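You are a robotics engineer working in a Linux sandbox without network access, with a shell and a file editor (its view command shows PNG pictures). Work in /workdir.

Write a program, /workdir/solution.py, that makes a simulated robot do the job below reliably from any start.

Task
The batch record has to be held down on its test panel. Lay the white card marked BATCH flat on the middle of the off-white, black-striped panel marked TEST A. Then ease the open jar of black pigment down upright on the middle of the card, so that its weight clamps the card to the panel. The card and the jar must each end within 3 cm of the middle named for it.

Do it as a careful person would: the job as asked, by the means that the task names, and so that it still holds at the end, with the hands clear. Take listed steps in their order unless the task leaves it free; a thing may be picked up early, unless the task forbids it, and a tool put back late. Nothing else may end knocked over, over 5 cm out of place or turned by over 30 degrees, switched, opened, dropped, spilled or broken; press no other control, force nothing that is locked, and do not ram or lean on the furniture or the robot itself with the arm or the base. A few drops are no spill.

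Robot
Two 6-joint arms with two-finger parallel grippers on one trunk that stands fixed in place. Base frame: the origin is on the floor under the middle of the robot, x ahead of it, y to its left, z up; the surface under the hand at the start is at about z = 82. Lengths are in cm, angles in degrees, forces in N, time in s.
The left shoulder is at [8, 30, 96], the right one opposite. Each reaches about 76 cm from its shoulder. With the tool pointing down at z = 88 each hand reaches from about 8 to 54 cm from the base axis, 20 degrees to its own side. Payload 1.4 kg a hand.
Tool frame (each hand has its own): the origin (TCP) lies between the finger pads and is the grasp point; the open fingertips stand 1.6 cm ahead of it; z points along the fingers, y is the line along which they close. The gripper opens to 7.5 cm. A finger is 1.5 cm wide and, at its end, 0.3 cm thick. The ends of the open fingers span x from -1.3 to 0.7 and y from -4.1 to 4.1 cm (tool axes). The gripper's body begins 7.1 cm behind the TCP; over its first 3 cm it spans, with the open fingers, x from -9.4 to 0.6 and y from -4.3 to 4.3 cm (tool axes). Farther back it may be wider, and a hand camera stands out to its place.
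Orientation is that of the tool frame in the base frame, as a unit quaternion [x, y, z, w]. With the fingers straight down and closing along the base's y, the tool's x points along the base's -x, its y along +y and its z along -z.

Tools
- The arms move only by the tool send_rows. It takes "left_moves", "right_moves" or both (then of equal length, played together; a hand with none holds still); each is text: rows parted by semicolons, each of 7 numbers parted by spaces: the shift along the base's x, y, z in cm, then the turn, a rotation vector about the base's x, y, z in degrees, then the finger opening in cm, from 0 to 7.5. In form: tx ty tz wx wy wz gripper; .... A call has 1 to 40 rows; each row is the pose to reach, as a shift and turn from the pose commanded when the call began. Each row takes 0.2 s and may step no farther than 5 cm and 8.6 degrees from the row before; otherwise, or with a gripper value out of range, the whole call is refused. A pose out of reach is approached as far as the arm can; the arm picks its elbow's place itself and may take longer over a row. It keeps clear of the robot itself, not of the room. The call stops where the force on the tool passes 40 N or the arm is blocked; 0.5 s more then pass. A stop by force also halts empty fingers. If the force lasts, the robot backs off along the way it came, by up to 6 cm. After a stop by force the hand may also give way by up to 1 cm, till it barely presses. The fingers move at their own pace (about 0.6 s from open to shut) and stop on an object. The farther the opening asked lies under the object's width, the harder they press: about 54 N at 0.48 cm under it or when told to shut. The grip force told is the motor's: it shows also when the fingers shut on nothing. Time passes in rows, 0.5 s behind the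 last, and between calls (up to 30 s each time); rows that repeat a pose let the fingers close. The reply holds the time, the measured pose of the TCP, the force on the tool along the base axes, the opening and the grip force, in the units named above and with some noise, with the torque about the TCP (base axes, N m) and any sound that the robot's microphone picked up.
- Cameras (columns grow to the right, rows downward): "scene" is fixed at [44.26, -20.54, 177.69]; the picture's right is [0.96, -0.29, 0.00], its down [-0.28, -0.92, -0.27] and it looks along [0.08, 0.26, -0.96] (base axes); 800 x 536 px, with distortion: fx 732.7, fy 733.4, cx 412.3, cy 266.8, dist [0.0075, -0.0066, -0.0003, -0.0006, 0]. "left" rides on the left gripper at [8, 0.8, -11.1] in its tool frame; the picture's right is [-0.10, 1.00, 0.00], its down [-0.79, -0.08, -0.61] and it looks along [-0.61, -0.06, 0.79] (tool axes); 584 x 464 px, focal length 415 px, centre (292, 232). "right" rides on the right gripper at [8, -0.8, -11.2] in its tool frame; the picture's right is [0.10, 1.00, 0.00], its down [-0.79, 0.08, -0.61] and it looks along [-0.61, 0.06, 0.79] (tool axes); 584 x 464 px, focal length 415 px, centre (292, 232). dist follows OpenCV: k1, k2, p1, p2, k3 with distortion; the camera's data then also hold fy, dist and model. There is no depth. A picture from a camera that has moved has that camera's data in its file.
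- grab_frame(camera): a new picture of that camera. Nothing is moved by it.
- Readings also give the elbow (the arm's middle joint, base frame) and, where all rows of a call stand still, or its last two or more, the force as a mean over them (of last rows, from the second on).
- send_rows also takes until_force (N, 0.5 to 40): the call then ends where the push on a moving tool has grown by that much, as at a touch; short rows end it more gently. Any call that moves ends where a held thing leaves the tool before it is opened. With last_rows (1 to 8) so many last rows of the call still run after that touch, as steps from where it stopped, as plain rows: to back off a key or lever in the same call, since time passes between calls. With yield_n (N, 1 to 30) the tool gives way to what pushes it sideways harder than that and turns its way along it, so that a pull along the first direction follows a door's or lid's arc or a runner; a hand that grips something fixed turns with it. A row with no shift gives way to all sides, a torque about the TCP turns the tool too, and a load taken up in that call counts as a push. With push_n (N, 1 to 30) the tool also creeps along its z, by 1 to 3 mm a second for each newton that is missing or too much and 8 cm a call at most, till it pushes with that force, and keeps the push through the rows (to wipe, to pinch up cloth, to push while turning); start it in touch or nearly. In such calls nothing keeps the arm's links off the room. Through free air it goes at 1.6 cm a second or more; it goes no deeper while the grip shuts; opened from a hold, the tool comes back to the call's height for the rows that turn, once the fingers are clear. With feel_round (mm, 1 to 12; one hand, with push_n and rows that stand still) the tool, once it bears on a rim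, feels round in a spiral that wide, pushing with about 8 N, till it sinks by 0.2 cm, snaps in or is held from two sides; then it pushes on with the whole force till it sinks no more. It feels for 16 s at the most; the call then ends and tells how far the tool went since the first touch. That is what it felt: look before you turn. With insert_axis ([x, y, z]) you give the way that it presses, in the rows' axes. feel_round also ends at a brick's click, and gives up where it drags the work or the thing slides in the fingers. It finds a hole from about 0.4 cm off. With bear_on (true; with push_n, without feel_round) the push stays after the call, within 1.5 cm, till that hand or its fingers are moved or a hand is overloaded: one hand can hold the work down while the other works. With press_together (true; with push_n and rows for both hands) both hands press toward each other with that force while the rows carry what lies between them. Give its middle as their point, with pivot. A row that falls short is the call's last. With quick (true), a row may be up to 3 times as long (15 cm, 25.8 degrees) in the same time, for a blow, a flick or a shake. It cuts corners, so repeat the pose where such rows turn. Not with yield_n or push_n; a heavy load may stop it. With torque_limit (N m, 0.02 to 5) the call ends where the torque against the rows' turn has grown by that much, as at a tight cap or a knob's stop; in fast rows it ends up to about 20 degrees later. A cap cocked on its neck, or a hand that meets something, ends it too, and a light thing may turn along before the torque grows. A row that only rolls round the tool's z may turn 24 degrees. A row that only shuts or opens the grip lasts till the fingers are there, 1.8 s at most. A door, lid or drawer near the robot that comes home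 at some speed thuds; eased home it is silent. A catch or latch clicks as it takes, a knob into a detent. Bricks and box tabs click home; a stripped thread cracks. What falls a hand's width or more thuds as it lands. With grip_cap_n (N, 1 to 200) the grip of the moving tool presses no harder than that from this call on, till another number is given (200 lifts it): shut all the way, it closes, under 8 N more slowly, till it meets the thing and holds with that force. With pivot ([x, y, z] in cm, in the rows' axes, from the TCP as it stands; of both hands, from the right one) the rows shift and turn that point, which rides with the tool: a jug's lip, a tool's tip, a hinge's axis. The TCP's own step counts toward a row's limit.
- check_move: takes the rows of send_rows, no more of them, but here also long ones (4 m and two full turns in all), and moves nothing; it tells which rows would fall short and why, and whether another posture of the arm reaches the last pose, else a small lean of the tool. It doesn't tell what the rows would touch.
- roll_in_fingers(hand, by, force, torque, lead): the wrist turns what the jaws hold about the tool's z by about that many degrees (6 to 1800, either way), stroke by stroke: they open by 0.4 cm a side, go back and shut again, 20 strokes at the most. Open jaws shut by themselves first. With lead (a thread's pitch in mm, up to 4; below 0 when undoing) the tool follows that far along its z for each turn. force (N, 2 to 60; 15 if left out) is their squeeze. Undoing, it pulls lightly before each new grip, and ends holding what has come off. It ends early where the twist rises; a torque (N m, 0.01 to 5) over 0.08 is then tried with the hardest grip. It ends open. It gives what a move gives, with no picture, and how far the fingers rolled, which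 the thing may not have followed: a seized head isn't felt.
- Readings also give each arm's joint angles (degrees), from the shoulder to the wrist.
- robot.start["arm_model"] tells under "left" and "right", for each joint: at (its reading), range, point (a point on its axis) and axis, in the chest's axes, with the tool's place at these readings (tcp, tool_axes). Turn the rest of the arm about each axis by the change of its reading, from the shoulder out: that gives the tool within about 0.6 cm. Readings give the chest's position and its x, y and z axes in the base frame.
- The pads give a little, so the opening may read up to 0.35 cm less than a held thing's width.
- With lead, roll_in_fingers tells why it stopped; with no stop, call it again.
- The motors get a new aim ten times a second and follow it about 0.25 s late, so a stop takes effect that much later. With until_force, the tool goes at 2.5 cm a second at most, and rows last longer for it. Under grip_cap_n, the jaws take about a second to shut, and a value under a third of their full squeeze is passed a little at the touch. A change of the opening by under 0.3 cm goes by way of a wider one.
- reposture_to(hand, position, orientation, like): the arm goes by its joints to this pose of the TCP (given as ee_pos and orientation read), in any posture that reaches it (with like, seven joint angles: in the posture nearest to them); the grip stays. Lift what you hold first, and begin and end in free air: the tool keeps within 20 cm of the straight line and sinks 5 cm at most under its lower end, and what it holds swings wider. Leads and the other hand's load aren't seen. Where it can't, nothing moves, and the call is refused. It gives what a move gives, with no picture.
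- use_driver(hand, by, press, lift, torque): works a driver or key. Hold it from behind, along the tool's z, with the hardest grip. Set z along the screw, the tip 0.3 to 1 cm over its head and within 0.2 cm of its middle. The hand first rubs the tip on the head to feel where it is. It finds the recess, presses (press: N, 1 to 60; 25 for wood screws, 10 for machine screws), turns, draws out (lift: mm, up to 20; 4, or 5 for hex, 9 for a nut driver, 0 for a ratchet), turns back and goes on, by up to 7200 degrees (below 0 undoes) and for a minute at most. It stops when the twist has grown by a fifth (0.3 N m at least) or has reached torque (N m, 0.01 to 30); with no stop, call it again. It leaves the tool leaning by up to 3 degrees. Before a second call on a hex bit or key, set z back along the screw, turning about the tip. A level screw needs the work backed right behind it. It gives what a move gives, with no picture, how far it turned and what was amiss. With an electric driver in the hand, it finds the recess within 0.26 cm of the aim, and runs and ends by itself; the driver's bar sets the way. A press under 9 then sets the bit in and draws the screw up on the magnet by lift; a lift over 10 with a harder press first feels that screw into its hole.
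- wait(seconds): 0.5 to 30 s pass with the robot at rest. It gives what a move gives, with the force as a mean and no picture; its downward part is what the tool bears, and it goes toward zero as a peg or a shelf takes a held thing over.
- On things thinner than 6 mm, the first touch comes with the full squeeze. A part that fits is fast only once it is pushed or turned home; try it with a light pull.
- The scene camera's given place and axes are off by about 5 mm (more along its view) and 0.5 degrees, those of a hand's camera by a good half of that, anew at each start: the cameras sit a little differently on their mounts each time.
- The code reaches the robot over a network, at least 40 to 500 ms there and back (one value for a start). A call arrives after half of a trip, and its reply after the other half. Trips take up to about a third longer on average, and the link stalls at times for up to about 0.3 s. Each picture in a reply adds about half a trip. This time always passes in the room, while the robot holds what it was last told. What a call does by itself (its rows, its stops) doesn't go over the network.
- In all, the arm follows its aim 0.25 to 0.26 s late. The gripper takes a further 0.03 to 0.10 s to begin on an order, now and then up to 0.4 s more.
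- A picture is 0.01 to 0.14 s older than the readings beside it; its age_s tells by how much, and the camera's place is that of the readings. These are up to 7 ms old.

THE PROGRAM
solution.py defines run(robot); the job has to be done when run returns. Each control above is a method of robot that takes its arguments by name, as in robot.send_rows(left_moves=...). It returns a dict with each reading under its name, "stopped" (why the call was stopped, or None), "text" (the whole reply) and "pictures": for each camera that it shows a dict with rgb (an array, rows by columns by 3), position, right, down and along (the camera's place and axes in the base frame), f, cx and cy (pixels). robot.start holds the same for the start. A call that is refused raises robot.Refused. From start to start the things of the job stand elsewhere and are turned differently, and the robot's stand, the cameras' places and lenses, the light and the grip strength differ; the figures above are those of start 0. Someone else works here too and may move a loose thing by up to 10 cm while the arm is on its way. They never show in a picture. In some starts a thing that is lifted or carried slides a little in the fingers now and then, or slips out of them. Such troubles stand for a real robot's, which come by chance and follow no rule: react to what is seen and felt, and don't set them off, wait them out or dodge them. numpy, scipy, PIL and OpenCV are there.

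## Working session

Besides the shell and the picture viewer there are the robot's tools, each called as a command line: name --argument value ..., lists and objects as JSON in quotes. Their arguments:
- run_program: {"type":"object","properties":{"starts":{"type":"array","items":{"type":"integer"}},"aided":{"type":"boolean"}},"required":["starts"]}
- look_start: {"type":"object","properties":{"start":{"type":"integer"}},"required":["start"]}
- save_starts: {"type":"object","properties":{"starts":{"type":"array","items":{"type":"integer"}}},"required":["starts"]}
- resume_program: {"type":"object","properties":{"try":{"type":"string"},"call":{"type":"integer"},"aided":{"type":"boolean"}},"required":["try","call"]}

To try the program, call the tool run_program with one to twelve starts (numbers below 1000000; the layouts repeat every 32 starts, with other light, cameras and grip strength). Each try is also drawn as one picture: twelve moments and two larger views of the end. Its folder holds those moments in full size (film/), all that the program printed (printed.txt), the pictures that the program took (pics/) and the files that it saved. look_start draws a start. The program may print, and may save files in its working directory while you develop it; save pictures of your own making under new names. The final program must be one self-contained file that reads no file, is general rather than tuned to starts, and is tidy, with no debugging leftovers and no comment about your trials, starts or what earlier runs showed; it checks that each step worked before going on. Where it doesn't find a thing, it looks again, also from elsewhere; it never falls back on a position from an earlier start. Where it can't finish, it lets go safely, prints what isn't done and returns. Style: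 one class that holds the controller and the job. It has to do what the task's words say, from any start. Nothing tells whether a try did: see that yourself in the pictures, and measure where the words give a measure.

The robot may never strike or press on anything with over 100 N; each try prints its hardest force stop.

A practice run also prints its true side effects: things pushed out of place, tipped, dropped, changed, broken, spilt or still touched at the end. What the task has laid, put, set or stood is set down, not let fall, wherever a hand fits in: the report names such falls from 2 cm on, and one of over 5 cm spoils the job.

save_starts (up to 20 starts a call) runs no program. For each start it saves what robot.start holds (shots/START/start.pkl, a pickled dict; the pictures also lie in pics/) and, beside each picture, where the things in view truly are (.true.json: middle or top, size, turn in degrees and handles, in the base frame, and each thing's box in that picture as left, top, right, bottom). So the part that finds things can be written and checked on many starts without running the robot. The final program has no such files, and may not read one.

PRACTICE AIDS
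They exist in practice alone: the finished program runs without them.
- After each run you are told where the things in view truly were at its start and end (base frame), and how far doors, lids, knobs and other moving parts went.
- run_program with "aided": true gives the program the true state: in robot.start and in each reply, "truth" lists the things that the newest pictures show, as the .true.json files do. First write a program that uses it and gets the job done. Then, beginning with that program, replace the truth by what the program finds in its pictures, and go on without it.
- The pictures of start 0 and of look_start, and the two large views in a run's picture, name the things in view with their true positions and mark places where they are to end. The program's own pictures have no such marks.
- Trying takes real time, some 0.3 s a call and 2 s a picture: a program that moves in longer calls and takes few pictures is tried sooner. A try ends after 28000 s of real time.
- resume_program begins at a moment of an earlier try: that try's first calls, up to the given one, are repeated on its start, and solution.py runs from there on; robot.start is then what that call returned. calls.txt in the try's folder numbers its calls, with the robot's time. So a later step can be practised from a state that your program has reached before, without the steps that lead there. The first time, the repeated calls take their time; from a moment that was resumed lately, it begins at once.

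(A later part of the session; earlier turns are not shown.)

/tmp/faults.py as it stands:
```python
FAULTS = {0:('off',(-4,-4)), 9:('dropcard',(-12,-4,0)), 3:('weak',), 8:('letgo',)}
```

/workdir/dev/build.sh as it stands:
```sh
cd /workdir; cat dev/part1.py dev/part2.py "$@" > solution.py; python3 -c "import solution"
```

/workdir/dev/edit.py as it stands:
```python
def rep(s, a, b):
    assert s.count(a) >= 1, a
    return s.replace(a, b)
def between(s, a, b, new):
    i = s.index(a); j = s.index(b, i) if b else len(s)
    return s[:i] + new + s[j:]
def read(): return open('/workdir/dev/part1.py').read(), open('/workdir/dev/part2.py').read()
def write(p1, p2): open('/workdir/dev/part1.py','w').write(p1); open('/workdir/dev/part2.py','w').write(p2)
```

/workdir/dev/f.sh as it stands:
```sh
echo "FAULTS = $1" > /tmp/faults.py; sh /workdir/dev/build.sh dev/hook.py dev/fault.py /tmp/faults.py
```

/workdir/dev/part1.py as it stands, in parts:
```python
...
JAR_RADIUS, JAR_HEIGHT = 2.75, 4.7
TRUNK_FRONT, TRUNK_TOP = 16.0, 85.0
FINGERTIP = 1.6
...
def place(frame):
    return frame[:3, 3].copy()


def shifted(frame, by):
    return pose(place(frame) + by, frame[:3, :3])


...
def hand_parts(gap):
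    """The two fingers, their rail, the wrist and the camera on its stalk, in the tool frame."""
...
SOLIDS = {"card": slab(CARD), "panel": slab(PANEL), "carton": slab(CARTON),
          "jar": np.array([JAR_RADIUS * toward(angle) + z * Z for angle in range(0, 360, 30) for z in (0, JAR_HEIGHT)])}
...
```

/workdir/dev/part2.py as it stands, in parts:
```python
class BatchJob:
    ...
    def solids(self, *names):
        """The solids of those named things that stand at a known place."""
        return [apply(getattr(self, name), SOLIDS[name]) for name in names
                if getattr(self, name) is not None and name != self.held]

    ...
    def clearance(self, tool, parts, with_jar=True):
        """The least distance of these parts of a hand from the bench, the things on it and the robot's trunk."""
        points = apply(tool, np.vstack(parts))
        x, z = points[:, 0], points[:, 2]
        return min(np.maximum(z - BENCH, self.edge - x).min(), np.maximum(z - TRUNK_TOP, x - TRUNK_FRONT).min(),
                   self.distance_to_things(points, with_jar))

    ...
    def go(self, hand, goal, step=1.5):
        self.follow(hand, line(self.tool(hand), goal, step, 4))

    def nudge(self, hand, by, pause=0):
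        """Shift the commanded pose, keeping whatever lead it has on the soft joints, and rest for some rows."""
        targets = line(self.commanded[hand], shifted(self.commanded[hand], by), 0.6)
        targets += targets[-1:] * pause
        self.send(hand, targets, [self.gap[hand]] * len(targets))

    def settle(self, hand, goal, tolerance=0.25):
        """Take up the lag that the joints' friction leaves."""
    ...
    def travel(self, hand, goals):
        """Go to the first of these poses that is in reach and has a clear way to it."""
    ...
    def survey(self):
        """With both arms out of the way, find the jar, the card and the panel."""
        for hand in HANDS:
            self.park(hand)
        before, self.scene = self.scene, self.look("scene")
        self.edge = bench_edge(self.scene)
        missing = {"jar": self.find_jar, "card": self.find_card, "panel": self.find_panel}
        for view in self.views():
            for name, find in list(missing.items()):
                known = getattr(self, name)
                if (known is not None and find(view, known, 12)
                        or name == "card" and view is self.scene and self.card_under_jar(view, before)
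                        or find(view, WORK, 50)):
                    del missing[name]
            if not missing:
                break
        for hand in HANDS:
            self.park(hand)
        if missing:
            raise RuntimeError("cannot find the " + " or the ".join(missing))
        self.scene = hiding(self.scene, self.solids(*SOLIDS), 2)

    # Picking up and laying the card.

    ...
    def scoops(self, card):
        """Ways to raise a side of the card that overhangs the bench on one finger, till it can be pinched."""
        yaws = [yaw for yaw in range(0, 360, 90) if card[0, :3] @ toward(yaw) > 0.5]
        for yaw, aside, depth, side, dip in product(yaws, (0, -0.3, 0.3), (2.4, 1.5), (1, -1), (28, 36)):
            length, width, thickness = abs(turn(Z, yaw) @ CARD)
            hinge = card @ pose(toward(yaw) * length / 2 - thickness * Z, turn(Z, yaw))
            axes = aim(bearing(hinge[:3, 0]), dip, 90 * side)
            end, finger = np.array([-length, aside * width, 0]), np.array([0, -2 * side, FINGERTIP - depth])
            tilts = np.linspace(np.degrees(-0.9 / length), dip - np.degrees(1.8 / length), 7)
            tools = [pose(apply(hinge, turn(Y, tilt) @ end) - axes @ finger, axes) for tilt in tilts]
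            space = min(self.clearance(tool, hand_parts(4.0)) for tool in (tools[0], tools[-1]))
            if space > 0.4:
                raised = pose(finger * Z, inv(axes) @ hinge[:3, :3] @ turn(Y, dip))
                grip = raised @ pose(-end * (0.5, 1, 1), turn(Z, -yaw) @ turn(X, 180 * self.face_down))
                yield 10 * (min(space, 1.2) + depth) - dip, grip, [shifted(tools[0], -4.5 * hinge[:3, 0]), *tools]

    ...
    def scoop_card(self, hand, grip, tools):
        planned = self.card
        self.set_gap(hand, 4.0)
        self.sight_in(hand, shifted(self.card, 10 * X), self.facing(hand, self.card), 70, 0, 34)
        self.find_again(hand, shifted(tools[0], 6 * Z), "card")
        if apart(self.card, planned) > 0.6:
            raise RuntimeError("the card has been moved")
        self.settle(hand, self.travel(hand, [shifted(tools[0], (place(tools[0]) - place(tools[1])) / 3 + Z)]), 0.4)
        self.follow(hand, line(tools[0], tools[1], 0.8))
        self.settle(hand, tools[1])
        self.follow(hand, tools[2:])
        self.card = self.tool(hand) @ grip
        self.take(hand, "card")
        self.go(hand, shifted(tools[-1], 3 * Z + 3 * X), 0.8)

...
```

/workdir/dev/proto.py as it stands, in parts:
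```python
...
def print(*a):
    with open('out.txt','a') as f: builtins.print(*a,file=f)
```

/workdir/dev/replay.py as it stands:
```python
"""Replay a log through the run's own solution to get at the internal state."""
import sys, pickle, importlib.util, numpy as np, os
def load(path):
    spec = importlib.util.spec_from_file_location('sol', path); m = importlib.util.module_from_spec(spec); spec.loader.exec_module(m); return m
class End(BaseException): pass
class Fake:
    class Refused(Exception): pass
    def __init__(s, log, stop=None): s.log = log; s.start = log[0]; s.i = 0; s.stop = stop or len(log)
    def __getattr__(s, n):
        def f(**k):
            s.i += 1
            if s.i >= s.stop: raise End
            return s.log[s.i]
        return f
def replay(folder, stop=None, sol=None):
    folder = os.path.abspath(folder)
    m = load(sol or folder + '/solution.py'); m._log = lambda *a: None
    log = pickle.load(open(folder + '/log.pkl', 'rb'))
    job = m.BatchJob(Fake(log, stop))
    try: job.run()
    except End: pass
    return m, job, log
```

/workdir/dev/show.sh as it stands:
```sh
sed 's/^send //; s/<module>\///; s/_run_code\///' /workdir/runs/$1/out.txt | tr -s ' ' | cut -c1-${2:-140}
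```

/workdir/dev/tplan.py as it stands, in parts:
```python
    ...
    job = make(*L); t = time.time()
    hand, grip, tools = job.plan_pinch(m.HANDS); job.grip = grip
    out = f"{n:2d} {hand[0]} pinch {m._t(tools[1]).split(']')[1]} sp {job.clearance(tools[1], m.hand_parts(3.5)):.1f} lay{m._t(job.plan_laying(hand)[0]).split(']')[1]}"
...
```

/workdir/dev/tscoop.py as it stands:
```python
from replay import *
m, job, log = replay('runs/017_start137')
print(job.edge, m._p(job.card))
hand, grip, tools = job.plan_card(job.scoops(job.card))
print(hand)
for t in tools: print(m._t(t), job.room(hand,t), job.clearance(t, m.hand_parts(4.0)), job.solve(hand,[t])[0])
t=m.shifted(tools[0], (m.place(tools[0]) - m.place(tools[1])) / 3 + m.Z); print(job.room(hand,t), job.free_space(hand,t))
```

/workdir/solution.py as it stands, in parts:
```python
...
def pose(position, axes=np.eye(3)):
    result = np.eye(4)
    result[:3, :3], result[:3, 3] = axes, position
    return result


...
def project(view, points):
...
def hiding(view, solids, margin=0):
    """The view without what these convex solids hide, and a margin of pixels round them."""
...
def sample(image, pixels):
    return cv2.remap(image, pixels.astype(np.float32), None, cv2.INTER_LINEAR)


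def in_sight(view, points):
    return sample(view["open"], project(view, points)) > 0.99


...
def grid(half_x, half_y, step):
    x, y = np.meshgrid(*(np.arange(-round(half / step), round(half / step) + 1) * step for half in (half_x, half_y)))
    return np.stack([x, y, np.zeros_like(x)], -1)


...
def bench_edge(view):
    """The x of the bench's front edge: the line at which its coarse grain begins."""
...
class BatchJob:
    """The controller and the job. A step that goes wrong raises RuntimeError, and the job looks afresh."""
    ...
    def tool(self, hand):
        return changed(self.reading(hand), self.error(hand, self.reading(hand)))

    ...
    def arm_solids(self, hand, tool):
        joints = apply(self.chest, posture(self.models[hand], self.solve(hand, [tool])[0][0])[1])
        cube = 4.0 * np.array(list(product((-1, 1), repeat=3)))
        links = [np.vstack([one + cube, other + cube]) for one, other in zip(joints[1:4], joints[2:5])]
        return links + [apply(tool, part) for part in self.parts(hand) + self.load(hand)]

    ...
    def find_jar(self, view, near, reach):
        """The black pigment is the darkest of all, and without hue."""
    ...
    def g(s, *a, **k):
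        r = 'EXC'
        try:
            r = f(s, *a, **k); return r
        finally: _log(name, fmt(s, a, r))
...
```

```bash
cd /workdir && cat > dev/tedge.py <<'E'
from replay import *
import cv2, glob, json
m = load('solution.py'); m._log = lambda *a: None
R=[]; strips=[]
for d in sorted(glob.glob('shots/*')):
    st = pickle.load(open(d + '/start.pkl', 'rb')); job = m.BatchJob(Fake([st]))
    v = m.hiding(job.scene, [s for h in m.HANDS for s in job.arm_solids(h, job.tool(h))], 8)
    T = json.load(open(d + '/pics/000_scene.true.json'))['things']
    jar = next(t['centre'] for t in T if t['name']=='pigment jar')
    job.find_jar(v, m.pose([*jar[:2],82]), 10); true = job.jar[0,3]-32.1
    e = m.bench_edge(v)
    pts = m.grid(2.5, 25, 0.1)+[e,0,82]
    rgb = m.sample(v['rgb'], m.project(v, pts)); w = m.in_sight(v, pts).all(1)
    prof = np.median(np.log(rgb[w]+10),0); g = np.linalg.norm(prof[4:]-prof[:-4],axis=1)
    g[:8]=0; g[-8:]=0
    e2 = pts[0,g.argmax()+2,0]
    R.append((int(d[6:]), e-true, e2-true, g.max(), v['pose'][0,3]-true))
    if len(strips)<20 and len(R)%4==0: strips.append(np.pad(m.sample(v['rgb'], m.project(v, m.grid(3,20,0.1)+[true,0,82])),((0,0),(0,2),(0,0))))
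R=np.array(R); print(np.percentile(R[:,1],[0,5,25,50,75,95,100])); print(np.percentile(R[:,2],[0,5,25,50,75,95,100])); print(R[abs(R[:,2])>0.5])
cv2.imwrite('/tmp/e.png', np.hstack(strips)[...,::-1])
E
python3 dev/tedge.py
```

```text
[-0.75 -0.5  -0.25 -0.12  0.13  0.5   0.88]
[-1.75 -1.39 -0.87 -0.44 -0.18  0.27  0.48]
[[   1.     -0.75   -1.55    0.4   -21.13]
 [  10.     -0.5    -0.6     0.47   -6.98]
 [1000.     -0.25   -1.75    0.26   19.89]
 [1003.     -0.25   -0.85    0.76  -10.38]
 [1007.     -0.37   -0.57    0.61   -4.43]
 [1009.      0.25   -0.55    0.85  -27.03]
 [  11.     -0.5    -1.1     0.64  -10.94]
 [  15.     -0.25   -0.85    0.65  -12.42]
 [  21.     -0.12   -0.52    1.62  -15.81]
 [ 321.     -0.25   -1.75    0.22    4.91]
 [ 322.     -0.75   -1.45    0.67  -18.19]
 [ 324.      0.     -0.6     0.54   -6.46]
 [ 328.     -0.5    -1.2     0.6   -14.97]
 [ 329.     -0.12   -1.02    0.54  -25.04]
 [ 331.     -0.5    -1.3     0.52  -18.08]
 [ 333.     -0.5    -0.9     0.66   -7.97]
 [ 335.     -0.12   -0.72    0.92  -10.85]
 [   4.     -0.25   -0.95    0.36  -15.74]
 [   5.     -0.62   -1.22    1.04  -13.67]
 [   6.     -0.75   -1.05    0.62  -17.28]
 [ 643.     -0.38   -0.88    0.79   -7.66]
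 [ 645.     -0.25   -0.75    0.58   -7.55]
 [ 648.     -0.37   -1.17    0.55  -22.13]
 [ 653.     -0.37   -0.97    0.62  -11.64]
 [ 655.     -0.25   -1.05    0.35  -19.3 ]
 [ 656.     -0.5    -1.4     0.6   -19.52]
 [ 657.     -0.5    -1.      0.66  -10.14]
 [ 658.     -0.25   -0.55    0.45   -6.59]
 [ 661.      0.     -0.7     0.55  -18.85]
 [   9.     -0.25   -0.95    0.64  -12.99]
 [ 964.     -0.25   -1.05    0.75  -17.97]
 [ 973.      0.     -0.9     1.04  -20.58]
 [ 975.     -0.37   -0.87    0.46  -18.87]
 [ 981.      0.     -0.6     0.5   -15.64]
 [ 999.     -0.37   -0.67    1.     -4.43]][ WARN:0@5.126] global loadsave.cpp:1063 imwrite_ Unsupported depth image for selected encoder is fallbacked to CV_8U.
```

View /tmp/e.png

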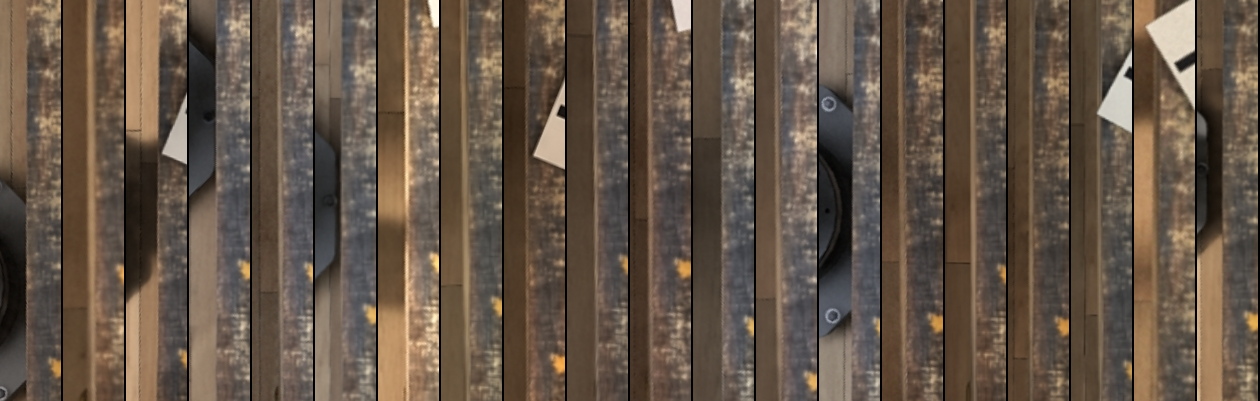

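```bash
cd /workdir/dev && python3 - <<'E'
from edit import *
p1,p2=read()
p2=rep(p2,"        self.edge = bench_edge(self.scene)\n","")
p2=rep(p2,"        self.scene = hiding(self.scene, self.solids(*SOLIDS), 2)\n","        self.scene = hiding(self.scene, self.solids(*SOLIDS), 2)\n        self.edge = bench_edge(self.scene)\n")
p2=between(p2,"        self.settle(hand, self.travel(hand, [shifted(tools[0], (place","        self.settle(hand, tools[1])","""        self.travel(hand, [shifted(tools[0], rise * Z) for rise in (2, 4, 6)])
        self.go(hand, tools[0])
        self.settle(hand, tools[0], 0.4)
        self.nudge(hand, place(tools[1]) - place(tools[0]))
""")
write(p1,p2)
E
cd /workdir; sh dev/f.sh "{0:('dropcard',(-10,2,0)), 9:('dropcard',(-12,-4,0)), 1:('dropcard',(-2,-14,0))}"
```

```text
(no output)
```

run_program --starts '[137,33]'

```text
start 137: the program ran to its end; ended at 267 s after 131 calls; force stops 0; side effects: none; picture: runs/018_start137/film.png
truly, at the start (base frame, cm): batch board middle [58.0, 7.0, 93.6], turned -90.0 degrees; test panel middle [44.5, -17.3, 82.3], turned -15.0 degrees; pigment jar middle [65.1, -15.2, 84.3], turned -35.0 degrees; pigment jar middle [66.0, -23.7, 84.3], turned 85.0 degrees; stock carton middle [58.0, 7.0, 87.7], turned -90.0 degrees; pigment jar middle [69.8, -27.9, 84.3], turned 170.0 degrees; pigment jar middle [69.4, -19.0, 84.3], turned -70.0 degrees; pigment jar middle [73.0, -23.3, 84.3], turned -110.0 degrees; grinding plate middle [73.0, 24.0, 82.5], turned -88.0 degrees; pigment jar middle [70.2, -12.9, 84.3], turned -170.0 degrees; pigment jar middle [74.7, -17.2, 84.3], turned -80.0 degrees; test panel middle [68.5, 57.0, 82.3], turned -94.0 degrees; pigment jar middle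 [78.5, -21.7, 84.3], turned -150.0 degrees; pigment jar middle [75.8, -11.4, 84.3], turned 170.0 degrees; pigment jar middle [80.3, -16.3, 84.3], turned -50.0 degrees
truly, at the end (base frame, cm): batch board middle [44.4, -17.2, 82.7], turned -104.0 degrees; test panel middle [44.5, -17.3, 82.3], turned -15.0 degrees; pigment jar middle [44.6, -16.7, 85.2], turned -36.0 degrees
truly, parts that move: kitchen scale tare button slides from 0 (shut) to 2 (open) mm: -0 at the start, -0 to -0 on the way, -0 at the end; lid drawer slides from 0 (shut) to 360 (open) mm: 0 at the start, 0 to 0 on the way, 0 at the end
FAULT ('dropcard', (-12, -4, 0))
Setback: the card is not in the fingers.
Done: the card lies 0.2 cm from the panel's middle, the jar 0.6 cm from the card's.

start 33: the program ran to its end; ended at 315 s after 137 calls; force stops 0; side effects: none; picture: runs/018_start33/film.png
truly, at the start (base frame, cm): batch board middle [53.0, 7.0, 93.6], turned -90.0 degrees; test panel middle [40.7, -33.2, 82.3], turned 149.0 degrees; pigment jar middle [60.1, -15.2, 84.3], turned -35.0 degrees; lid drawer middle [51.0, 30.0, 70.3], slid to 0.0 (shut 0.0, open 36.0); pigment jar middle [61.0, -23.7, 84.3], turned 85.0 degrees; pigment jar middle [64.8, -27.9, 84.3], turned 170.0 degrees; stock carton middle [53.0, 7.0, 87.7], turned -90.0 degrees; pigment jar middle [64.4, -19.0, 84.3], turned -70.0 degrees; pigment jar middle [68.0, -23.3, 84.3], turned -110.0 degrees; pigment jar middle [68.8, -31.8, 84.3], turned -50.0 degrees; grinding plate middle [68.0, 24.0, 82.5], turned -88.0 degrees; pigment jar middle [65.2, -12.9, 84.3], turned -170.0 degrees; pigment jar middle [72.1, -27.2, 84.3], turned -70.0 degrees; pigment jar middle [69.7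, -17.2, 84.3], turned -80.0 degrees; pigment jar middle [73.5, -21.7, 84.3], turned -150.0 degrees; pigment jar middle [75.2, -31.8, 84.3], turned 10.0 degrees
truly, at the end (base frame, cm): batch board middle [30.4, -10.2, 82.1], turned -96.0 degrees; test panel middle [40.7, -33.2, 82.3], turned 149.0 degrees; pigment jar middle [60.1, -15.2, 84.3], turned -35.0 degrees; kitchen scale tare button middle [57.6, -67.0, 83.9], slid to -0.0 (shut 0.0, open 0.2); test panel middle [63.5, 57.0, 82.3], turned -94.0 degrees; paper drawer middle [51.0, -70.0, 70.3], slid to 0.0 (shut 0.0, open 36.0); kitchen scale middle [66.5, -62.0, 82.9], turned -93.0 degrees
truly, parts that move: lid drawer slides from 0 (shut) to 360 (open) mm: 0 at the start, 0 to 0 on the way, 0 at the end; paper drawer slides from 0 (shut) to 360 (open) mm: 0 at the start, 0 to 0 on the way, 0 at the end; kitchen scale tare button slides from 0 (shut) to 2 (open) mm: -0 at the start, -0 to -0 on the way, -0 at the end
FAULT ('dropcard', (-2, -14, 0))
Setback: the card is not in the fingers.
Setback: the right hand stopped: it fell short of its aim.
Setback: the right hand stopped: it fell short of its aim.
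Setback: the right hand stopped: it fell short of its aim.
Setback: the right hand stopped: it fell short of its aim.
Not done: the card is not seen to lie on the middle of the panel.
Not done: the jar is not seen to stand on the middle of the card.
```

```bash
cd /workdir && sh dev/show.sh 018_start137 130 | sed -n '/scoop_card.travel/,/lay_card.set_gap/p' | grep -vE 'TEST|find_panel'; echo;  sh dev/show.sh 018_start33 130 | sed -n '/scoop_card.set_gap/,$p' | grep -vE 'search|find_jar|find_panel' | head -14; python3 - <<'E'
import pickle
log=pickle.load(open('/workdir/runs/018_start33/log.pkl','rb'))
print({x[:200] for r in log[1:] if 'left_ee_pos' in r for x in r['text'].split('\n') if not x.startswith(('left', 'right', 'chest', 'time_s'))})
E
sed -i 's/017_start137/018_start33/' dev/tscoop.py; python3 dev/tscoop.py | tail -11 | head -5
```

```text
card_step/scoop_card/travel 176.1 r [28.42 -3.72 84.94] h-6 d36 r-89 lag[-0.09 0.12 0.17] gap 4.01 Fz 1.6 
card_step/scoop_card/go 177.4 r [28.52 -3.74 82.91] h-6 d36 r-89 lag[0.01 0.09 0.13] gap 4.01 Fz 3.5 
card_step/scoop_card/nudge 179.7 r [32.91 -4.29 83.07] h-7 d36 r-90 lag[-0.03 0.1 0.3 ] gap 4.01 Fz 2.0 
scoop_card/settle/nudge 181.1 r [33.08 -4.27 82.99] h-6 d36 r-89 lag[0.08 0.21 0.52] gap 4.01 Fz 1.8 
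scoop_card/settle/nudge 182.5 r [32.98 -4.5 82.67] h-7 d36 r-89 lag[0.09 0.08 0.41] gap 4.01 Fz 1.9 
card_step/scoop_card 184.5 r [33.21 -4.56 86.12] h-7 d36 r-91 lag[-0.28 -0.13 -0.46] gap 4.01 Fz -1.9 
scoop_card/take/set_gap 186.5 r [33.27 -4.44 86.27] h-7 d36 r-91 lag[-0.22 -0.01 -0.31] gap 0.07 Fz 0.4 
card_step/scoop_card/go 188.6 r [36.36 -4.62 89.06] h-8 d36 r-91 lag[-0.14 -0.19 -0.52] gap 0.07 Fz -2.8 
lay_card/look_at/travel 191.4 r [ 39.53 -19.67 99.34] h-15 d40 r-90 lag[0.21 0.15 0.16] gap 0.07 Fz 0.0 
calibrate [ 0.47 -0.14 0.21 -1.05 -0.39 0.59]
find_again/look_past/travel 195.0 r [ 35.96 -12.16 90.1 ] h-14 d22 r-90 lag[-0.02 0.12 0.23] gap 0.07 Fz 2.0 
 search BATCH from [40.43 -9.51 88.62]@-105 -> [41.1 -9.41 88.37]@-102 [0.97 0.97 0.55]
_/lay_card/travel 198.1 r [ 39.52 -19.57 90.15] h-18 d22 r-90 lag[-0.15 0.33 -0.1 ] gap 0.07 Fz -1.2 
_/lay_card/go 199.9 r [ 39.62 -19.87 86.55] h-18 d22 r-90 lag[-0.05 0.02 0.3 ] gap 0.07 Fz 2.2 
_/lay_card/set_gap 202.4 r [ 39.62 -19.9 86.5 ] h-18 d22 r-90 lag[-0.05 -0.01 0.25] gap 2.95 Fz 1.0 

card_step/scoop_card/set_gap 209.7 r [ 27.99 -54.96 103.95] h-48 d70 r0 lag[-0.01 0.03 -0.04] gap 4.0 Fz -0.1 
sight_in/look_at/travel 214.6 r [ 31.04 -19.13 97.84] h38 d71 r0 lag[ 0.04 -0.11 -0.03] gap 4.0 Fz 3.2 
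calibrate [ 0.62 -0.14 -0.53 -1.52 0.42 -2.12]
find_again/look_past/travel 220.4 r [ 23.12 -13.17 88.93] h-7 d29 r-90 lag[-0.01 0.02 0.03] gap 4.0 Fz 0.5 
find_card True [ 30.89 -10.24 82.2 ]@-96
card_step/scoop_card/travel 222.6 r [ 23.12 -13.18 88.92] h-7 d29 r-90 lag[-0.01 0.01 0.02] gap 4.0 Fz 0.2 
card_step/scoop_card/go 223.6 r [ 23.18 -13.07 87.47] h-6 d29 r-89 lag[0. 0. 0.] gap 4.0 Fz 1.4 
survey/park/travel 225.7 r [ 23.23 -13.39 95.97] h-7 d29 r-91 lag[ 0.02 -0.33 -0.51] gap 4.0 Fz -2.3 
survey/park/travel 233.8 r [ 27.92 -55.03 103.76] h-49 d70 r-2 lag[-0.08 -0.04 -0.24] gap 4.0 Fz -3.0 
find_card True [ 30.88 -10.24 82.2 ]@-96
sight_in/look_at/travel 241.2 r [ 31.07 -19.18 97.73] h39 d70 r1 lag[ 0.08 -0.16 -0.14] gap 4.0 Fz 2.6 
calibrate [ 0.62 -0.15 -0.51 -1.55 0.37 -2.22]
find_again/look_past/travel 247.0 r [ 23.13 -13.1 88.89] h-6 d28 r-90 lag[-0.01 0.09 -0.01] gap 4.0 Fz 0.7 
find_card True [ 30.88 -10.24 82.2 ]@-96
set()
28.625 [ 30.89 -10.24  82.2 ]@-96
right
[ 23.11 -13.2   82.91] h-6 d28 r-90 26.015507757155262 -2.2219239943678364 [[ 82.45  20.98 146.07  10.95 151.98  -2.25]]
[ 27.58 -13.7   82.91] h-6 d28 r-90 24.172199986994826 0.49776705588049097 [[ 71.44  19.91 150.83 -12.2  149.71 -24.48]]
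[ 27.54 -13.7   83.38] h-6 d28 r-90 24.30674483869501 0.5385147196455478 [[ 71.54  18.54 150.69 -10.55 149.74 -24.3 ]]
```

```bash
cd /workdir && python3 dev/tplan.py | cut -c1-100 > /tmp/a.txt; cd dev && python3 - <<'E'
from edit import *
p1,p2=read()
p1=rep(p1,"16.0, 85.0","16.0, 87.0")
p2=rep(p2,"(1, -1), (28, 36)):","(1, -1), (28, 36, 44)):")
p2=rep(p2,"""            space = min(self.clearance(tool, hand_parts(4.0)) for tool in (tools[0], tools[-1]))
""","""            tools.insert(0, shifted(tools[0], -(depth + 1.5) * hinge[:3, 0]))
            space = min(self.clearance(tools[k], hand_parts(4.0)) for k in (0, 1, -1))
""")
p2=rep(p2,"grip, [shifted(tools[0], -4.5 * hinge[:3, 0]), *tools]","grip, tools")
write(p1,p2)
E
cd /workdir; sh dev/f.sh "{0:('dropcard',(-10,2,0)), 15:('dropcard',(-12,-8,0)), 1:('dropcard',(-2,-14,0)), 10:('dropcard',(-3,-22,0))}"; python3 dev/tplan.py | cut -c1-100 | diff - /tmp/a.txt
```

```text
(no output)
```

run_program --starts '[33,79,42]'

```text
start 33: the program ran to its end; ended at 78 s after 27 calls; force stops 0; side effects: batch card was dropped, not set down; picture: runs/019_start33/film.png
truly, at the start (base frame, cm): batch board middle [53.0, 7.0, 93.6], turned -90.0 degrees; test panel middle [40.7, -33.2, 82.3], turned 149.0 degrees; pigment jar middle [60.1, -15.2, 84.3], turned -35.0 degrees; lid drawer middle [51.0, 30.0, 70.3], slid to 0.0 (shut 0.0, open 36.0); pigment jar middle [61.0, -23.7, 84.3], turned 85.0 degrees; pigment jar middle [64.8, -27.9, 84.3], turned 170.0 degrees; stock carton middle [53.0, 7.0, 87.7], turned -90.0 degrees; pigment jar middle [64.4, -19.0, 84.3], turned -70.0 degrees; pigment jar middle [68.0, -23.3, 84.3], turned -110.0 degrees; pigment jar middle [68.8, -31.8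, 84.3], turned -50.0 degrees; grinding plate middle [68.0, 24.0, 82.5], turned -88.0 degrees; pigment jar middle [65.2, -12.9, 84.3], turned -170.0 degrees; pigment jar middle [72.1, -27.2, 84.3], turned -70.0 degrees; pigment jar middle [69.7, -17.2, 84.3], turned -80.0 degrees; pigment jar middle [73.5, -21.7, 84.3], turned -150.0 degrees; pigment jar middle [75.2, -31.8, 84.3], turned 10.0 degrees
truly, at the end (base frame, cm): batch board middle [48.9, -10.3, 82.1], turned -87.0 degrees; test panel middle [40.7, -33.2, 82.3], turned 149.0 degrees; pigment jar middle [60.1, -15.2, 84.3], turned -35.0 degrees; kitchen scale tare button middle [57.6, -67.0, 83.9], slid to -0.0 (shut 0.0, open 0.2); test panel middle [63.5, 57.0, 82.3], turned -94.0 degrees; paper drawer middle [51.0, -70.0, 70.3], slid to 0.0 (shut 0.0, open 36.0); kitchen scale middle [66.5, -62.0, 82.9], turned -93.0 degrees
truly, parts that move: lid drawer slides from 0 (shut) to 360 (open) mm: 0 at the start, 0 to 0 on the way, 0 at the end; kitchen scale tare button slides from 0 (shut) to 2 (open) mm: -0 at the start, -0 to -0 on the way, -0 at the end; paper drawer slides from 0 (shut) to 360 (open) mm: 0 at the start, 0 to 0 on the way, 0 at the end
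FAULT ('dropcard', (-2, -14, 0))
Setback: the card is not in the fingers.
Setback: the card cannot be slid from where it lies.
Setback: the card cannot be slid from where it lies.
Setback: the card cannot be slid from where it lies.
Setback: the card cannot be slid from where it lies.
Not done: the card is not seen to lie on the middle of the panel.
Not done: the jar is not seen to stand on the middle of the card.

start 79: the program ran to its end; ended at 400 s after 205 calls; force stops 0; side effects: none; picture: runs/019_start79/film.png
truly, at the start (base frame, cm): batch board middle [63.0, 22.0, 93.6], turned -90.0 degrees; test panel middle [44.2, -14.6, 82.3], turned 149.0 degrees; pigment jar middle [70.1, -0.2, 84.3], turned -35.0 degrees; stock carton middle [63.0, 22.0, 87.7], turned -90.0 degrees; lid drawer middle [61.0, 45.0, 70.3], slid to 0.0 (shut 0.0, open 36.0); kitchen scale tare button middle [67.6, -52.0, 83.9], slid to -0.0 (shut 0.0, open 0.2); paper drawer middle [61.0, -55.0, 70.3], slid to 0.0 (shut 0.0, open 36.0); pigment jar middle [71.0, -8.7, 84.3], turned 85.0 degrees; pigment jar middle [74.8, -12.9, 84.3], turned 170.0 degrees; grinding plate middle [78.0, 39.0, 82.5], turned -88.0 degrees; kitchen scale middle [76.5, -47.0, 82.9], turned -93.0 degrees; pigment jar middle [78.8, -16.8, 84.3], turned -50.0 degrees; pigment jar middle [74.4, -4.0, 84.3], turned -70.0 degrees; pigment jar middle [78.0, -8.3, 84.3], turned -110.0 degrees
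truly, at the end (base frame, cm): batch board middle [44.0, -14.1, 82.7], turned -122.0 degrees; test panel middle [44.1, -14.6, 82.3], turned 149.0 degrees; pigment jar middle [44.0, -14.0, 85.2], turned -36.0 degrees; kitchen scale tare button middle [67.6, -52.0, 83.9], slid to -0.0 (shut 0.0, open 0.2)
truly, parts that move: lid drawer slides from 0 (shut) to 360 (open) mm: 0 at the start, 0 to 0 on the way, 0 at the end; kitchen scale tare button slides from 0 (shut) to 2 (open) mm: -0 at the start, -0 to -0 on the way, -0 at the end; paper drawer slides from 0 (shut) to 360 (open) mm: 0 at the start, 0 to 0 on the way, 0 at the end
FAULT ('dropcard', (-12, -8, 0))
Setback: the jar is not in the fingers.
Setback: the jar is not in the fingers.
Done: the card lies 0.5 cm from the panel's middle, the jar 0.3 cm from the card's.

start 42: the program ran to its end; ended at 156 s after 82 calls; force stops 0; side effects: batch card was dropped, not set down; picture: runs/019_start42/film.png
truly, at the start (base frame, cm): batch board middle [58.0, 2.0, 93.6], turned -90.0 degrees; test panel middle [49.9, -26.6, 82.3], turned 164.0 degrees; pigment jar middle [65.1, -20.2, 84.3], turned -35.0 degrees; pigment jar middle [66.0, -28.7, 84.3], turned 85.0 degrees; pigment jar middle [69.8, -32.9, 84.3], turned 170.0 degrees; pigment jar middle [69.4, -24.0, 84.3], turned -70.0 degrees; pigment jar middle [70.2, -17.9, 84.3], turned -170.0 degrees; pigment jar middle [73.0, -28.3, 84.3], turned -110.0 degrees; stock carton middle [58.0, 2.0, 87.7], turned -90.0 degrees; pigment jar middle [73.8, -36.8, 84.3], turned -50.0 degrees; grinding plate middle [73.0, 19.0, 82.5], turned -88.0 degrees; pigment jar middle [74.7, -22.2, 84.3], turned -80.0 degrees; pigment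 jar middle [77.1, -32.2, 84.3], turned -70.0 degrees; pigment jar middle [75.8, -16.4, 84.3], turned 170.0 degrees; pigment jar middle [78.5, -26.7, 84.3], turned -150.0 degrees; pigment jar middle [80.2, -36.8, 84.3], turned 10.0 degrees
truly, at the end (base frame, cm): batch board middle [50.7, -25.5, 82.7], turned -94.0 degrees; test panel middle [49.9, -26.6, 82.3], turned 164.0 degrees; pigment jar middle [51.9, -24.2, 85.2], turned -30.0 degrees; kitchen scale tare button middle [62.6, -72.0, 83.9], slid to -0.0 (shut 0.0, open 0.2)
truly, parts that move: kitchen scale tare button slides from 0 (shut) to 2 (open) mm: -0 at the start, -0 to -0 on the way, -0 at the end
FAULT ('dropcard', (-3, -22, 0))
Setback: the card is not in the fingers.
Done: the card lies 1.3 cm from the panel's middle, the jar 1.6 cm from the card's.
```

```bash
cd /workdir && sh dev/show.sh 019_start79 220 | sed -n '/FAULT/,$p' | grep -vE 'search|find_panel|draw|calibrate|settle|sight_in|park' | cut -c1-200 | head -60
```

```text
FAULT ('dropcard', (-12, -8, 0))
card_step/_/go 39.9 l [49.22 19.43 95.77] h-45 d0 r-91 lag[ 0.15 0.16 -0.53] gap 0.13 Fz -2.3 
RAW None 0.0 ['time_s: 43.5']
lay_card/look_at/travel 49.0 l [ 37.37 -11.03 97.6 ] h-77 d40 r-91 lag[-0.03 -0.01 -0.91] gap 0.0 Fz -2.9 
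find_again/look_past/travel 52.6 l [ 50.46 -12.37 91.16] h-76 d17 r-90 lag[-0.2 -0.06 0.43] gap 0.0 Fz 1.4 
find_card False [63.12 21.41 93.51]@-90
_/lay_card/travel 56.6 l [45.46 -9.55 89.93] h-77 d18 r-91 lag[ 0.01 -0.25 -0.81] gap 0.0 Fz -2.7 
_/lay_card/go 58.4 l [45.64 -9.55 87.32] h-76 d17 r-89 lag[ 0.14 -0.22 0.6 ] gap 0.0 Fz 0.8 
_/lay_card/set_gap 62.0 l [45.44 -9.2 86.75] h-76 d17 r-89 lag[ 0.19 -0.17 0.61] gap 2.97 Fz 1.3 
card_step/_/lay_card 66.0 l [44.46 -5.56 84.93] h-77 d43 r-91 lag[-0.05 -0.14 -0.75] gap 2.97 Fz -0.9 
find_jar True [70.25 -0.62 82. ]@0 27
find_card False [ 44.21 -15.05 82.8 ]@-122
find_card True [48.52 16.91 82.2 ]@-87
find_jar True [70.38 -0.62 82. ]@0 27
find_card True [45.03 16.99 82.2 ]@-87
find_jar True [70.25 -0.62 82. ]@0 27
find_card True [42.1 17.05 82.2 ]@-87
find_jar True [70.38 -0.62 82. ]@0 27
find_card True [41.36 17.04 82.2 ]@-87
find_jar True [70.38 -0.62 82. ]@0 27
find_card True [40.56 16.93 82.2 ]@-87
find_jar True [70.38 -0.62 82. ]@0 27
find_card True [40.37 16.96 82.2 ]@-87
card_step/scoop_card/set_gap 222.9 l [ 27.97 55.06 103.47] h49 d71 r1 lag[-0.05 0.08 -0.49] gap 4.05 Fz -2.4 
find_again/look_past/travel 232.6 l [32.08 22.05 88.54] h3 d37 r90 lag[ 0.13 0.05 -0.2 ] gap 4.05 Fz 0.3 
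find_card True [40.38 16.96 82.2 ]@-87
card_step/scoop_card/travel 235.8 l [34.33 20.65 84.68] h3 d36 r90 lag[-0.23 0.14 -0.08] gap 4.05 Fz 0.9 
card_step/scoop_card/go 237.1 l [34.58 20.41 82.97] h3 d36 r89 lag[ 0.02 -0.1 0.23] gap 4.05 Fz 2.7 
card_step/scoop_card/nudge 238.6 l [37.23 20.73 82.59] h3 d36 r90 lag[-0.26 0.15 -0.07] gap 4.05 Fz 1.6 
card_step/scoop_card 242.0 l [37.86 20.78 86.2 ] h3 d36 r90 lag[-0.21 0.11 -0.36] gap 4.05 Fz -3.1 
scoop_card/take/set_gap 244.6 l [37.89 20.79 86.23] h3 d36 r90 lag[-0.18 0.12 -0.33] gap 0.08 Fz -0.6 
card_step/scoop_card/go 246.6 l [40.91 20.74 89.15] h3 d36 r91 lag[-0.17 0.07 -0.41] gap 0.08 Fz -3.4 
lay_card/look_at/travel 250.3 l [42.15 -9.19 99.59] h-31 d39 r90 lag[0.15 0.08 0.32] gap 0.08 Fz -1.2 
find_again/look_past/travel 254.8 l [42.96 2.09 89.16] h-31 d23 r90 lag[-0.13 -0. -0.67] gap 0.08 Fz -2.6 
_/lay_card/travel 257.9 l [41.5 -9.48 90.01] h-27 d17 r90 lag[0.08 0.21 0.31] gap 0.08 Fz 1.5 
_/lay_card/go 259.8 l [41.46 -9.5 85.78] h-27 d17 r90 lag[0.05 0.19 0.08] gap 0.08 Fz 2.4 
_/lay_card/set_gap 262.2 l [41.49 -9.5 85.82] h-27 d17 r90 lag[0.08 0.19 0.12] gap 2.95 Fz 1.0 
card_step/_/lay_card 266.2 l [37.9 -7.93 85.06] h-26 d43 r91 lag[ 0.06 -0.04 -0.63] gap 2.95 Fz -1.4 
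find_jar True [70.38 -0.62 82. ]@0 27
find_card True [ 43.88 -14.55 82.8 ]@-123
jar_step/pick_jar/set_gap 278.7 l [ 27.94 54.89 103.54] h48 d71 r1 lag[-0.08 -0.1 -0.43] gap 7.5 Fz -2.5 
find_again/look_past/travel 288.8 l [56.3 5.02 89.93] h-12 d28 r-0 lag[-0.14 -0.15 -0.74] gap 7.5 Fz 0.8 
find_jar True [70.38 -0.62 82. ]@0 27
jar_step/pick_jar/travel 291.6 l [65.18 0.29 88.29] h-12 d26 r-0 lag[-0.06 -0.16 0.64] gap 7.5 Fz 0.0 
jar_step/pick_jar/go 295.4 l [70.09 -0.75 86.5 ] h-12 d26 r-1 lag[-0.03 -0.16 0.85] gap 7.5 Fz 0.9 
pick_jar/take/set_gap 299.2 l [70.12 -0.62 85.72] h-12 d26 r-1 lag[ 0.02 -0.22 0.87] gap 4.96 Fz 1.8 
check_hold/lose/set_gap 303.9 l [68.67 -0.11 88.44] h-12 d28 r-0 lag[-0.04 -0.01 0.07] gap 7.5 Fz -0.7 
jar_step/pick_jar/go 303.9 l [68.67 -0.11 88.44] h-12 d28 r-0 lag[-0.04 -0.01 0.07] gap 7.5 Fz -0.7 
find_jar True [69.36 0.12 82. ]@0 27
find_card True [ 43.88 -14.55 82.8 ]@-123
find_again/look_past/travel 323.2 l [55.46 6.32 90.04] h-18 d32 r-0 lag[-0.13 -0.23 -0.63] gap 7.5 Fz -0.5 
find_jar True [69.36 0.12 82. ]@0 27
jar_step/pick_jar/travel 325.8 l [64.12 1.75 88.08] h-18 d31 r-0 lag[-0.24 0.01 0.43] gap 7.5 Fz 0.8 
jar_step/pick_jar/go 329.4 l [69.11 0.04 86.39] h-18 d30 r-0 lag[-0.01 -0.15 0.74] gap 7.5 Fz 1.5 
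pick_jar/take/set_gap 333.1 l [69.07 0.16 85.9 ] h-18 d30 r-0 lag[ 0. -0.21 0.94] gap 4.84 Fz 1.4 
check_hold/lose/set_gap 338.0 l [67.74 0.67 88.72] h-18 d31 r-0 lag[0.01 0. 0.01] gap 7.48 Fz 0.4 
jar_step/pick_jar/go 338.0 l [67.74 0.67 88.72] h-18 d31 r-0 lag[0.01 0. 0.01] gap 7.48 Fz 0.4 
find_jar True [68.56 0.59 82. ]@0 27
find_card True [ 43.88 -14.55 82.8 ]@-123
find_again/look_past/travel 356.5 l [54.86 7.54 89.41] h-24 d36 r-0 lag[-0.17 -0.11 -0.66] gap 7.48 Fz -0.1 
```

```bash
cd /workdir && python3 - <<'E'
import pickle
log=pickle.load(open('/workdir/runs/019_start79/log.pkl','rb'))
for i,r in enumerate(log):
    if r.get('stopped'):
        for q in log[i-2:i+2]: print(q['time_s'], q['left_ee_pos'], q['left_finger_gap'], q['left_finger_force'], q['stopped'])
        print([x for x in r['text'].split('\n') if not x.startswith(('left', 'right', 'chest', 'time_s'))])
E
sh dev/show.sh 019_start79 220 | sed -n '/356.5/,$p' | grep -E 'take|touch_down'; sh dev/show.sh 019_start79 130 | grep -E 'slide_card/draw (1|8)|draw/nudge|draw/go|find_card' | sed -n 5,26p; sh dev/show.sh 019_start79 130 | sed -n '/52.6 l/,/56.6 l/p'
```

```text
299.2 [69.78, -0.57, 87.38] 4.96 49.9 None
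300.4 [69.02, -0.34, 87.73] 4.96 50.1 None
302.4 [68.36, -0.05, 90.0] 0.0 38.1 stopped in row 3 (left hand): the held thing left the tool; the commanded pose is now the measured one
303.9 [68.32, -0.06, 90.07] 7.5 0.1 None
['stopped in row 3 (left hand): the held thing left the tool; the commanded pose is now the measured one']
333.1 [68.78, 0.28, 87.51] 4.84 49.8 None
334.3 [67.91, 0.55, 87.82] 4.84 50.2 None
336.3 [67.42, 0.79, 90.3] 0.0 35.0 stopped in row 3 (left hand): the held thing left the tool; the commanded pose is now the measured one
338.0 [67.43, 0.79, 90.31] 7.48 0.1 None
['stopped in row 3 (left hand): the held thing left the tool; the commanded pose is now the measured one']
pick_jar/take/set_gap 368.0 l [68.21 0.82 84.93] h-24 d35 r0 lag[0.1 0.11 0.63] gap 5.04 Fz 0.0 
stand_jar/touch_down/go 385.4 l [ 43.57 -14.4 86.67] h-24 d35 r0 lag[0.05 0.01 0.4 ] gap 5.03 Fz 0.5 
stand_jar/touch_down/nudge 386.2 l [ 43.59 -14.4 86.36] h-24 d35 r-0 lag[0.07 0.01 0.44] gap 5.03 Fz 0.8 
stand_jar/touch_down/nudge 387.0 l [ 43.58 -14.4 86.13] h-24 d35 r-0 lag[0.06 0.01 0.56] gap 5.03 Fz 1.8 
stand_jar/touch_down/nudge 387.8 l [ 43.62 -14.44 86. ] h-24 d34 r-0 lag[ 0.1 -0.03 0.78] gap 5.03 Fz 3.2 
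stand_jar/touch_down/nudge 388.6 l [ 43.69 -14.61 86.02] h-24 d34 r-1 lag[ 0.17 -0.2 1.16] gap 5.03 Fz 2.8 
find_card True [48.52 16.91 82.2 ]@-87
slide_card/draw/nudge 94.6 l [41.87 16.75 83.53] h-17 d67 r1 lag[ 1.62 -0.38 0.74] gap 0.94 Fz 2.5 
slide_card/draw/nudge 95.4 l [41.12 16.97 83.41] h-16 d67 r1 lag[ 1.39 -0.32 0.61] gap 0.94 Fz 0.8 
slide_card/draw/go 97.6 l [40.9 17.13 87.71] h-16 d68 r1 lag[-0.22 0.17 -0.67] gap 0.94 Fz -1.8 
find_card True [45.03 16.99 82.2 ]@-87
card_step/slide_card/draw 122.4 l [44.43 16.58 83.48] h-16 d65 r2 lag[ 2.58 -0.34 1.31] gap 0.94 Fz 2.9 
slide_card/draw/nudge 123.4 l [43.45 16.8 83.49] h-17 d65 r1 lag[ 2.6 -0.45 1.32] gap 0.94 Fz 3.0 
slide_card/draw/nudge 124.4 l [42.38 16.85 83.5 ] h-17 d65 r1 lag[ 2.53 -0.56 1.32] gap 0.94 Fz 2.9 
slide_card/draw/nudge 125.2 l [41.94 17. 83.49] h-17 d64 r1 lag[ 2.54 -0.51 1.31] gap 0.94 Fz 2.4 
slide_card/draw/go 127.4 l [41.82 17.12 87.79] h-17 d65 r1 lag[-0.12 0.13 -0.67] gap 0.94 Fz -1.6 
find_card True [42.1 17.05 82.2 ]@-87
card_step/slide_card/draw 151.3 l [43.27 16.97 83.43] h-18 d68 r1 lag[ 1.2 -0.02 1.22] gap 0.94 Fz 5.5 
slide_card/draw/nudge 152.3 l [43.16 16.91 83.45] h-17 d66 r2 lag[ 2.08 -0.13 1.26] gap 0.92 Fz 3.5 
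slide_card/draw/nudge 153.3 l [42.68 16.82 83.49] h-17 d65 r2 lag[ 2.49 -0.32 1.3 ] gap 0.92 Fz 4.1 
slide_card/draw/nudge 154.1 l [42.15 16.95 83.5 ] h-17 d65 r2 lag[ 2.47 -0.36 1.31] gap 0.94 Fz 1.9 
slide_card/draw/go 156.3 l [41.92 17.11 87.84] h-17 d66 r3 lag[-0.22 0.17 -0.63] gap 0.94 Fz -2.2 
find_card True [41.36 17.04 82.2 ]@-87
card_step/slide_card/draw 179.9 l [42.54 16.9 83.45] h-19 d68 r1 lag[1.22 0.01 1.17] gap 0.94 Fz 5.9 
slide_card/draw/nudge 180.8 l [42.43 16.88 83.48] h-18 d66 r2 lag[ 2.09 -0.04 1.22] gap 0.92 Fz 3.9 
slide_card/draw/nudge 181.8 l [41.78 16.76 83.5 ] h-18 d65 r2 lag[ 2.34 -0.21 1.24] gap 0.94 Fz 2.1 
slide_card/draw/nudge 182.6 l [41.38 16.77 83.5 ] h-18 d65 r2 lag[ 2.31 -0.33 1.24] gap 0.94 Fz 2.5 
slide_card/draw/go 184.8 l [41.23 16.93 87.71] h-17 d66 r2 lag[-0.14 0.17 -0.76] gap 0.94 Fz -2.8 
find_again/look_past/travel 52.6 l [ 50.46 -12.37 91.16] h-76 d17 r-90 lag[-0.2 -0.06 0.43] gap 0.0 Fz 1.4 
 search TEST A from [ 44.09 -15.02 82.6 ]@148 -> [ 44.11 -15.03 82.6 ]@148 [0.97 0.97 0.61]
find_panel True [ 44.11 -15.03 82.6 ]@148
 search BATCH from [ 49.22 -18.2 89.5 ]@-123 -> [ 42.64 -14.7 91.07]@149 [0.48 0.42 0.35]
 search BATCH from [55. 0. 93.7]@0 -> [ 96.8 -39.98 94.21]@73 [0.39 0.38 0.37]
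 search BATCH from [55. 0. 82.2]@0 -> [ 46.37 -19.92 71.72]@-32 [0.48 0.4 0.4 ]
find_card False [63.12 21.41 93.51]@-90
_/lay_card/travel 56.6 l [45.46 -9.55 89.93] h-77 d18 r-91 lag[ 0.01 -0.25 -0.81] gap 0.0 Fz -2.7 
```

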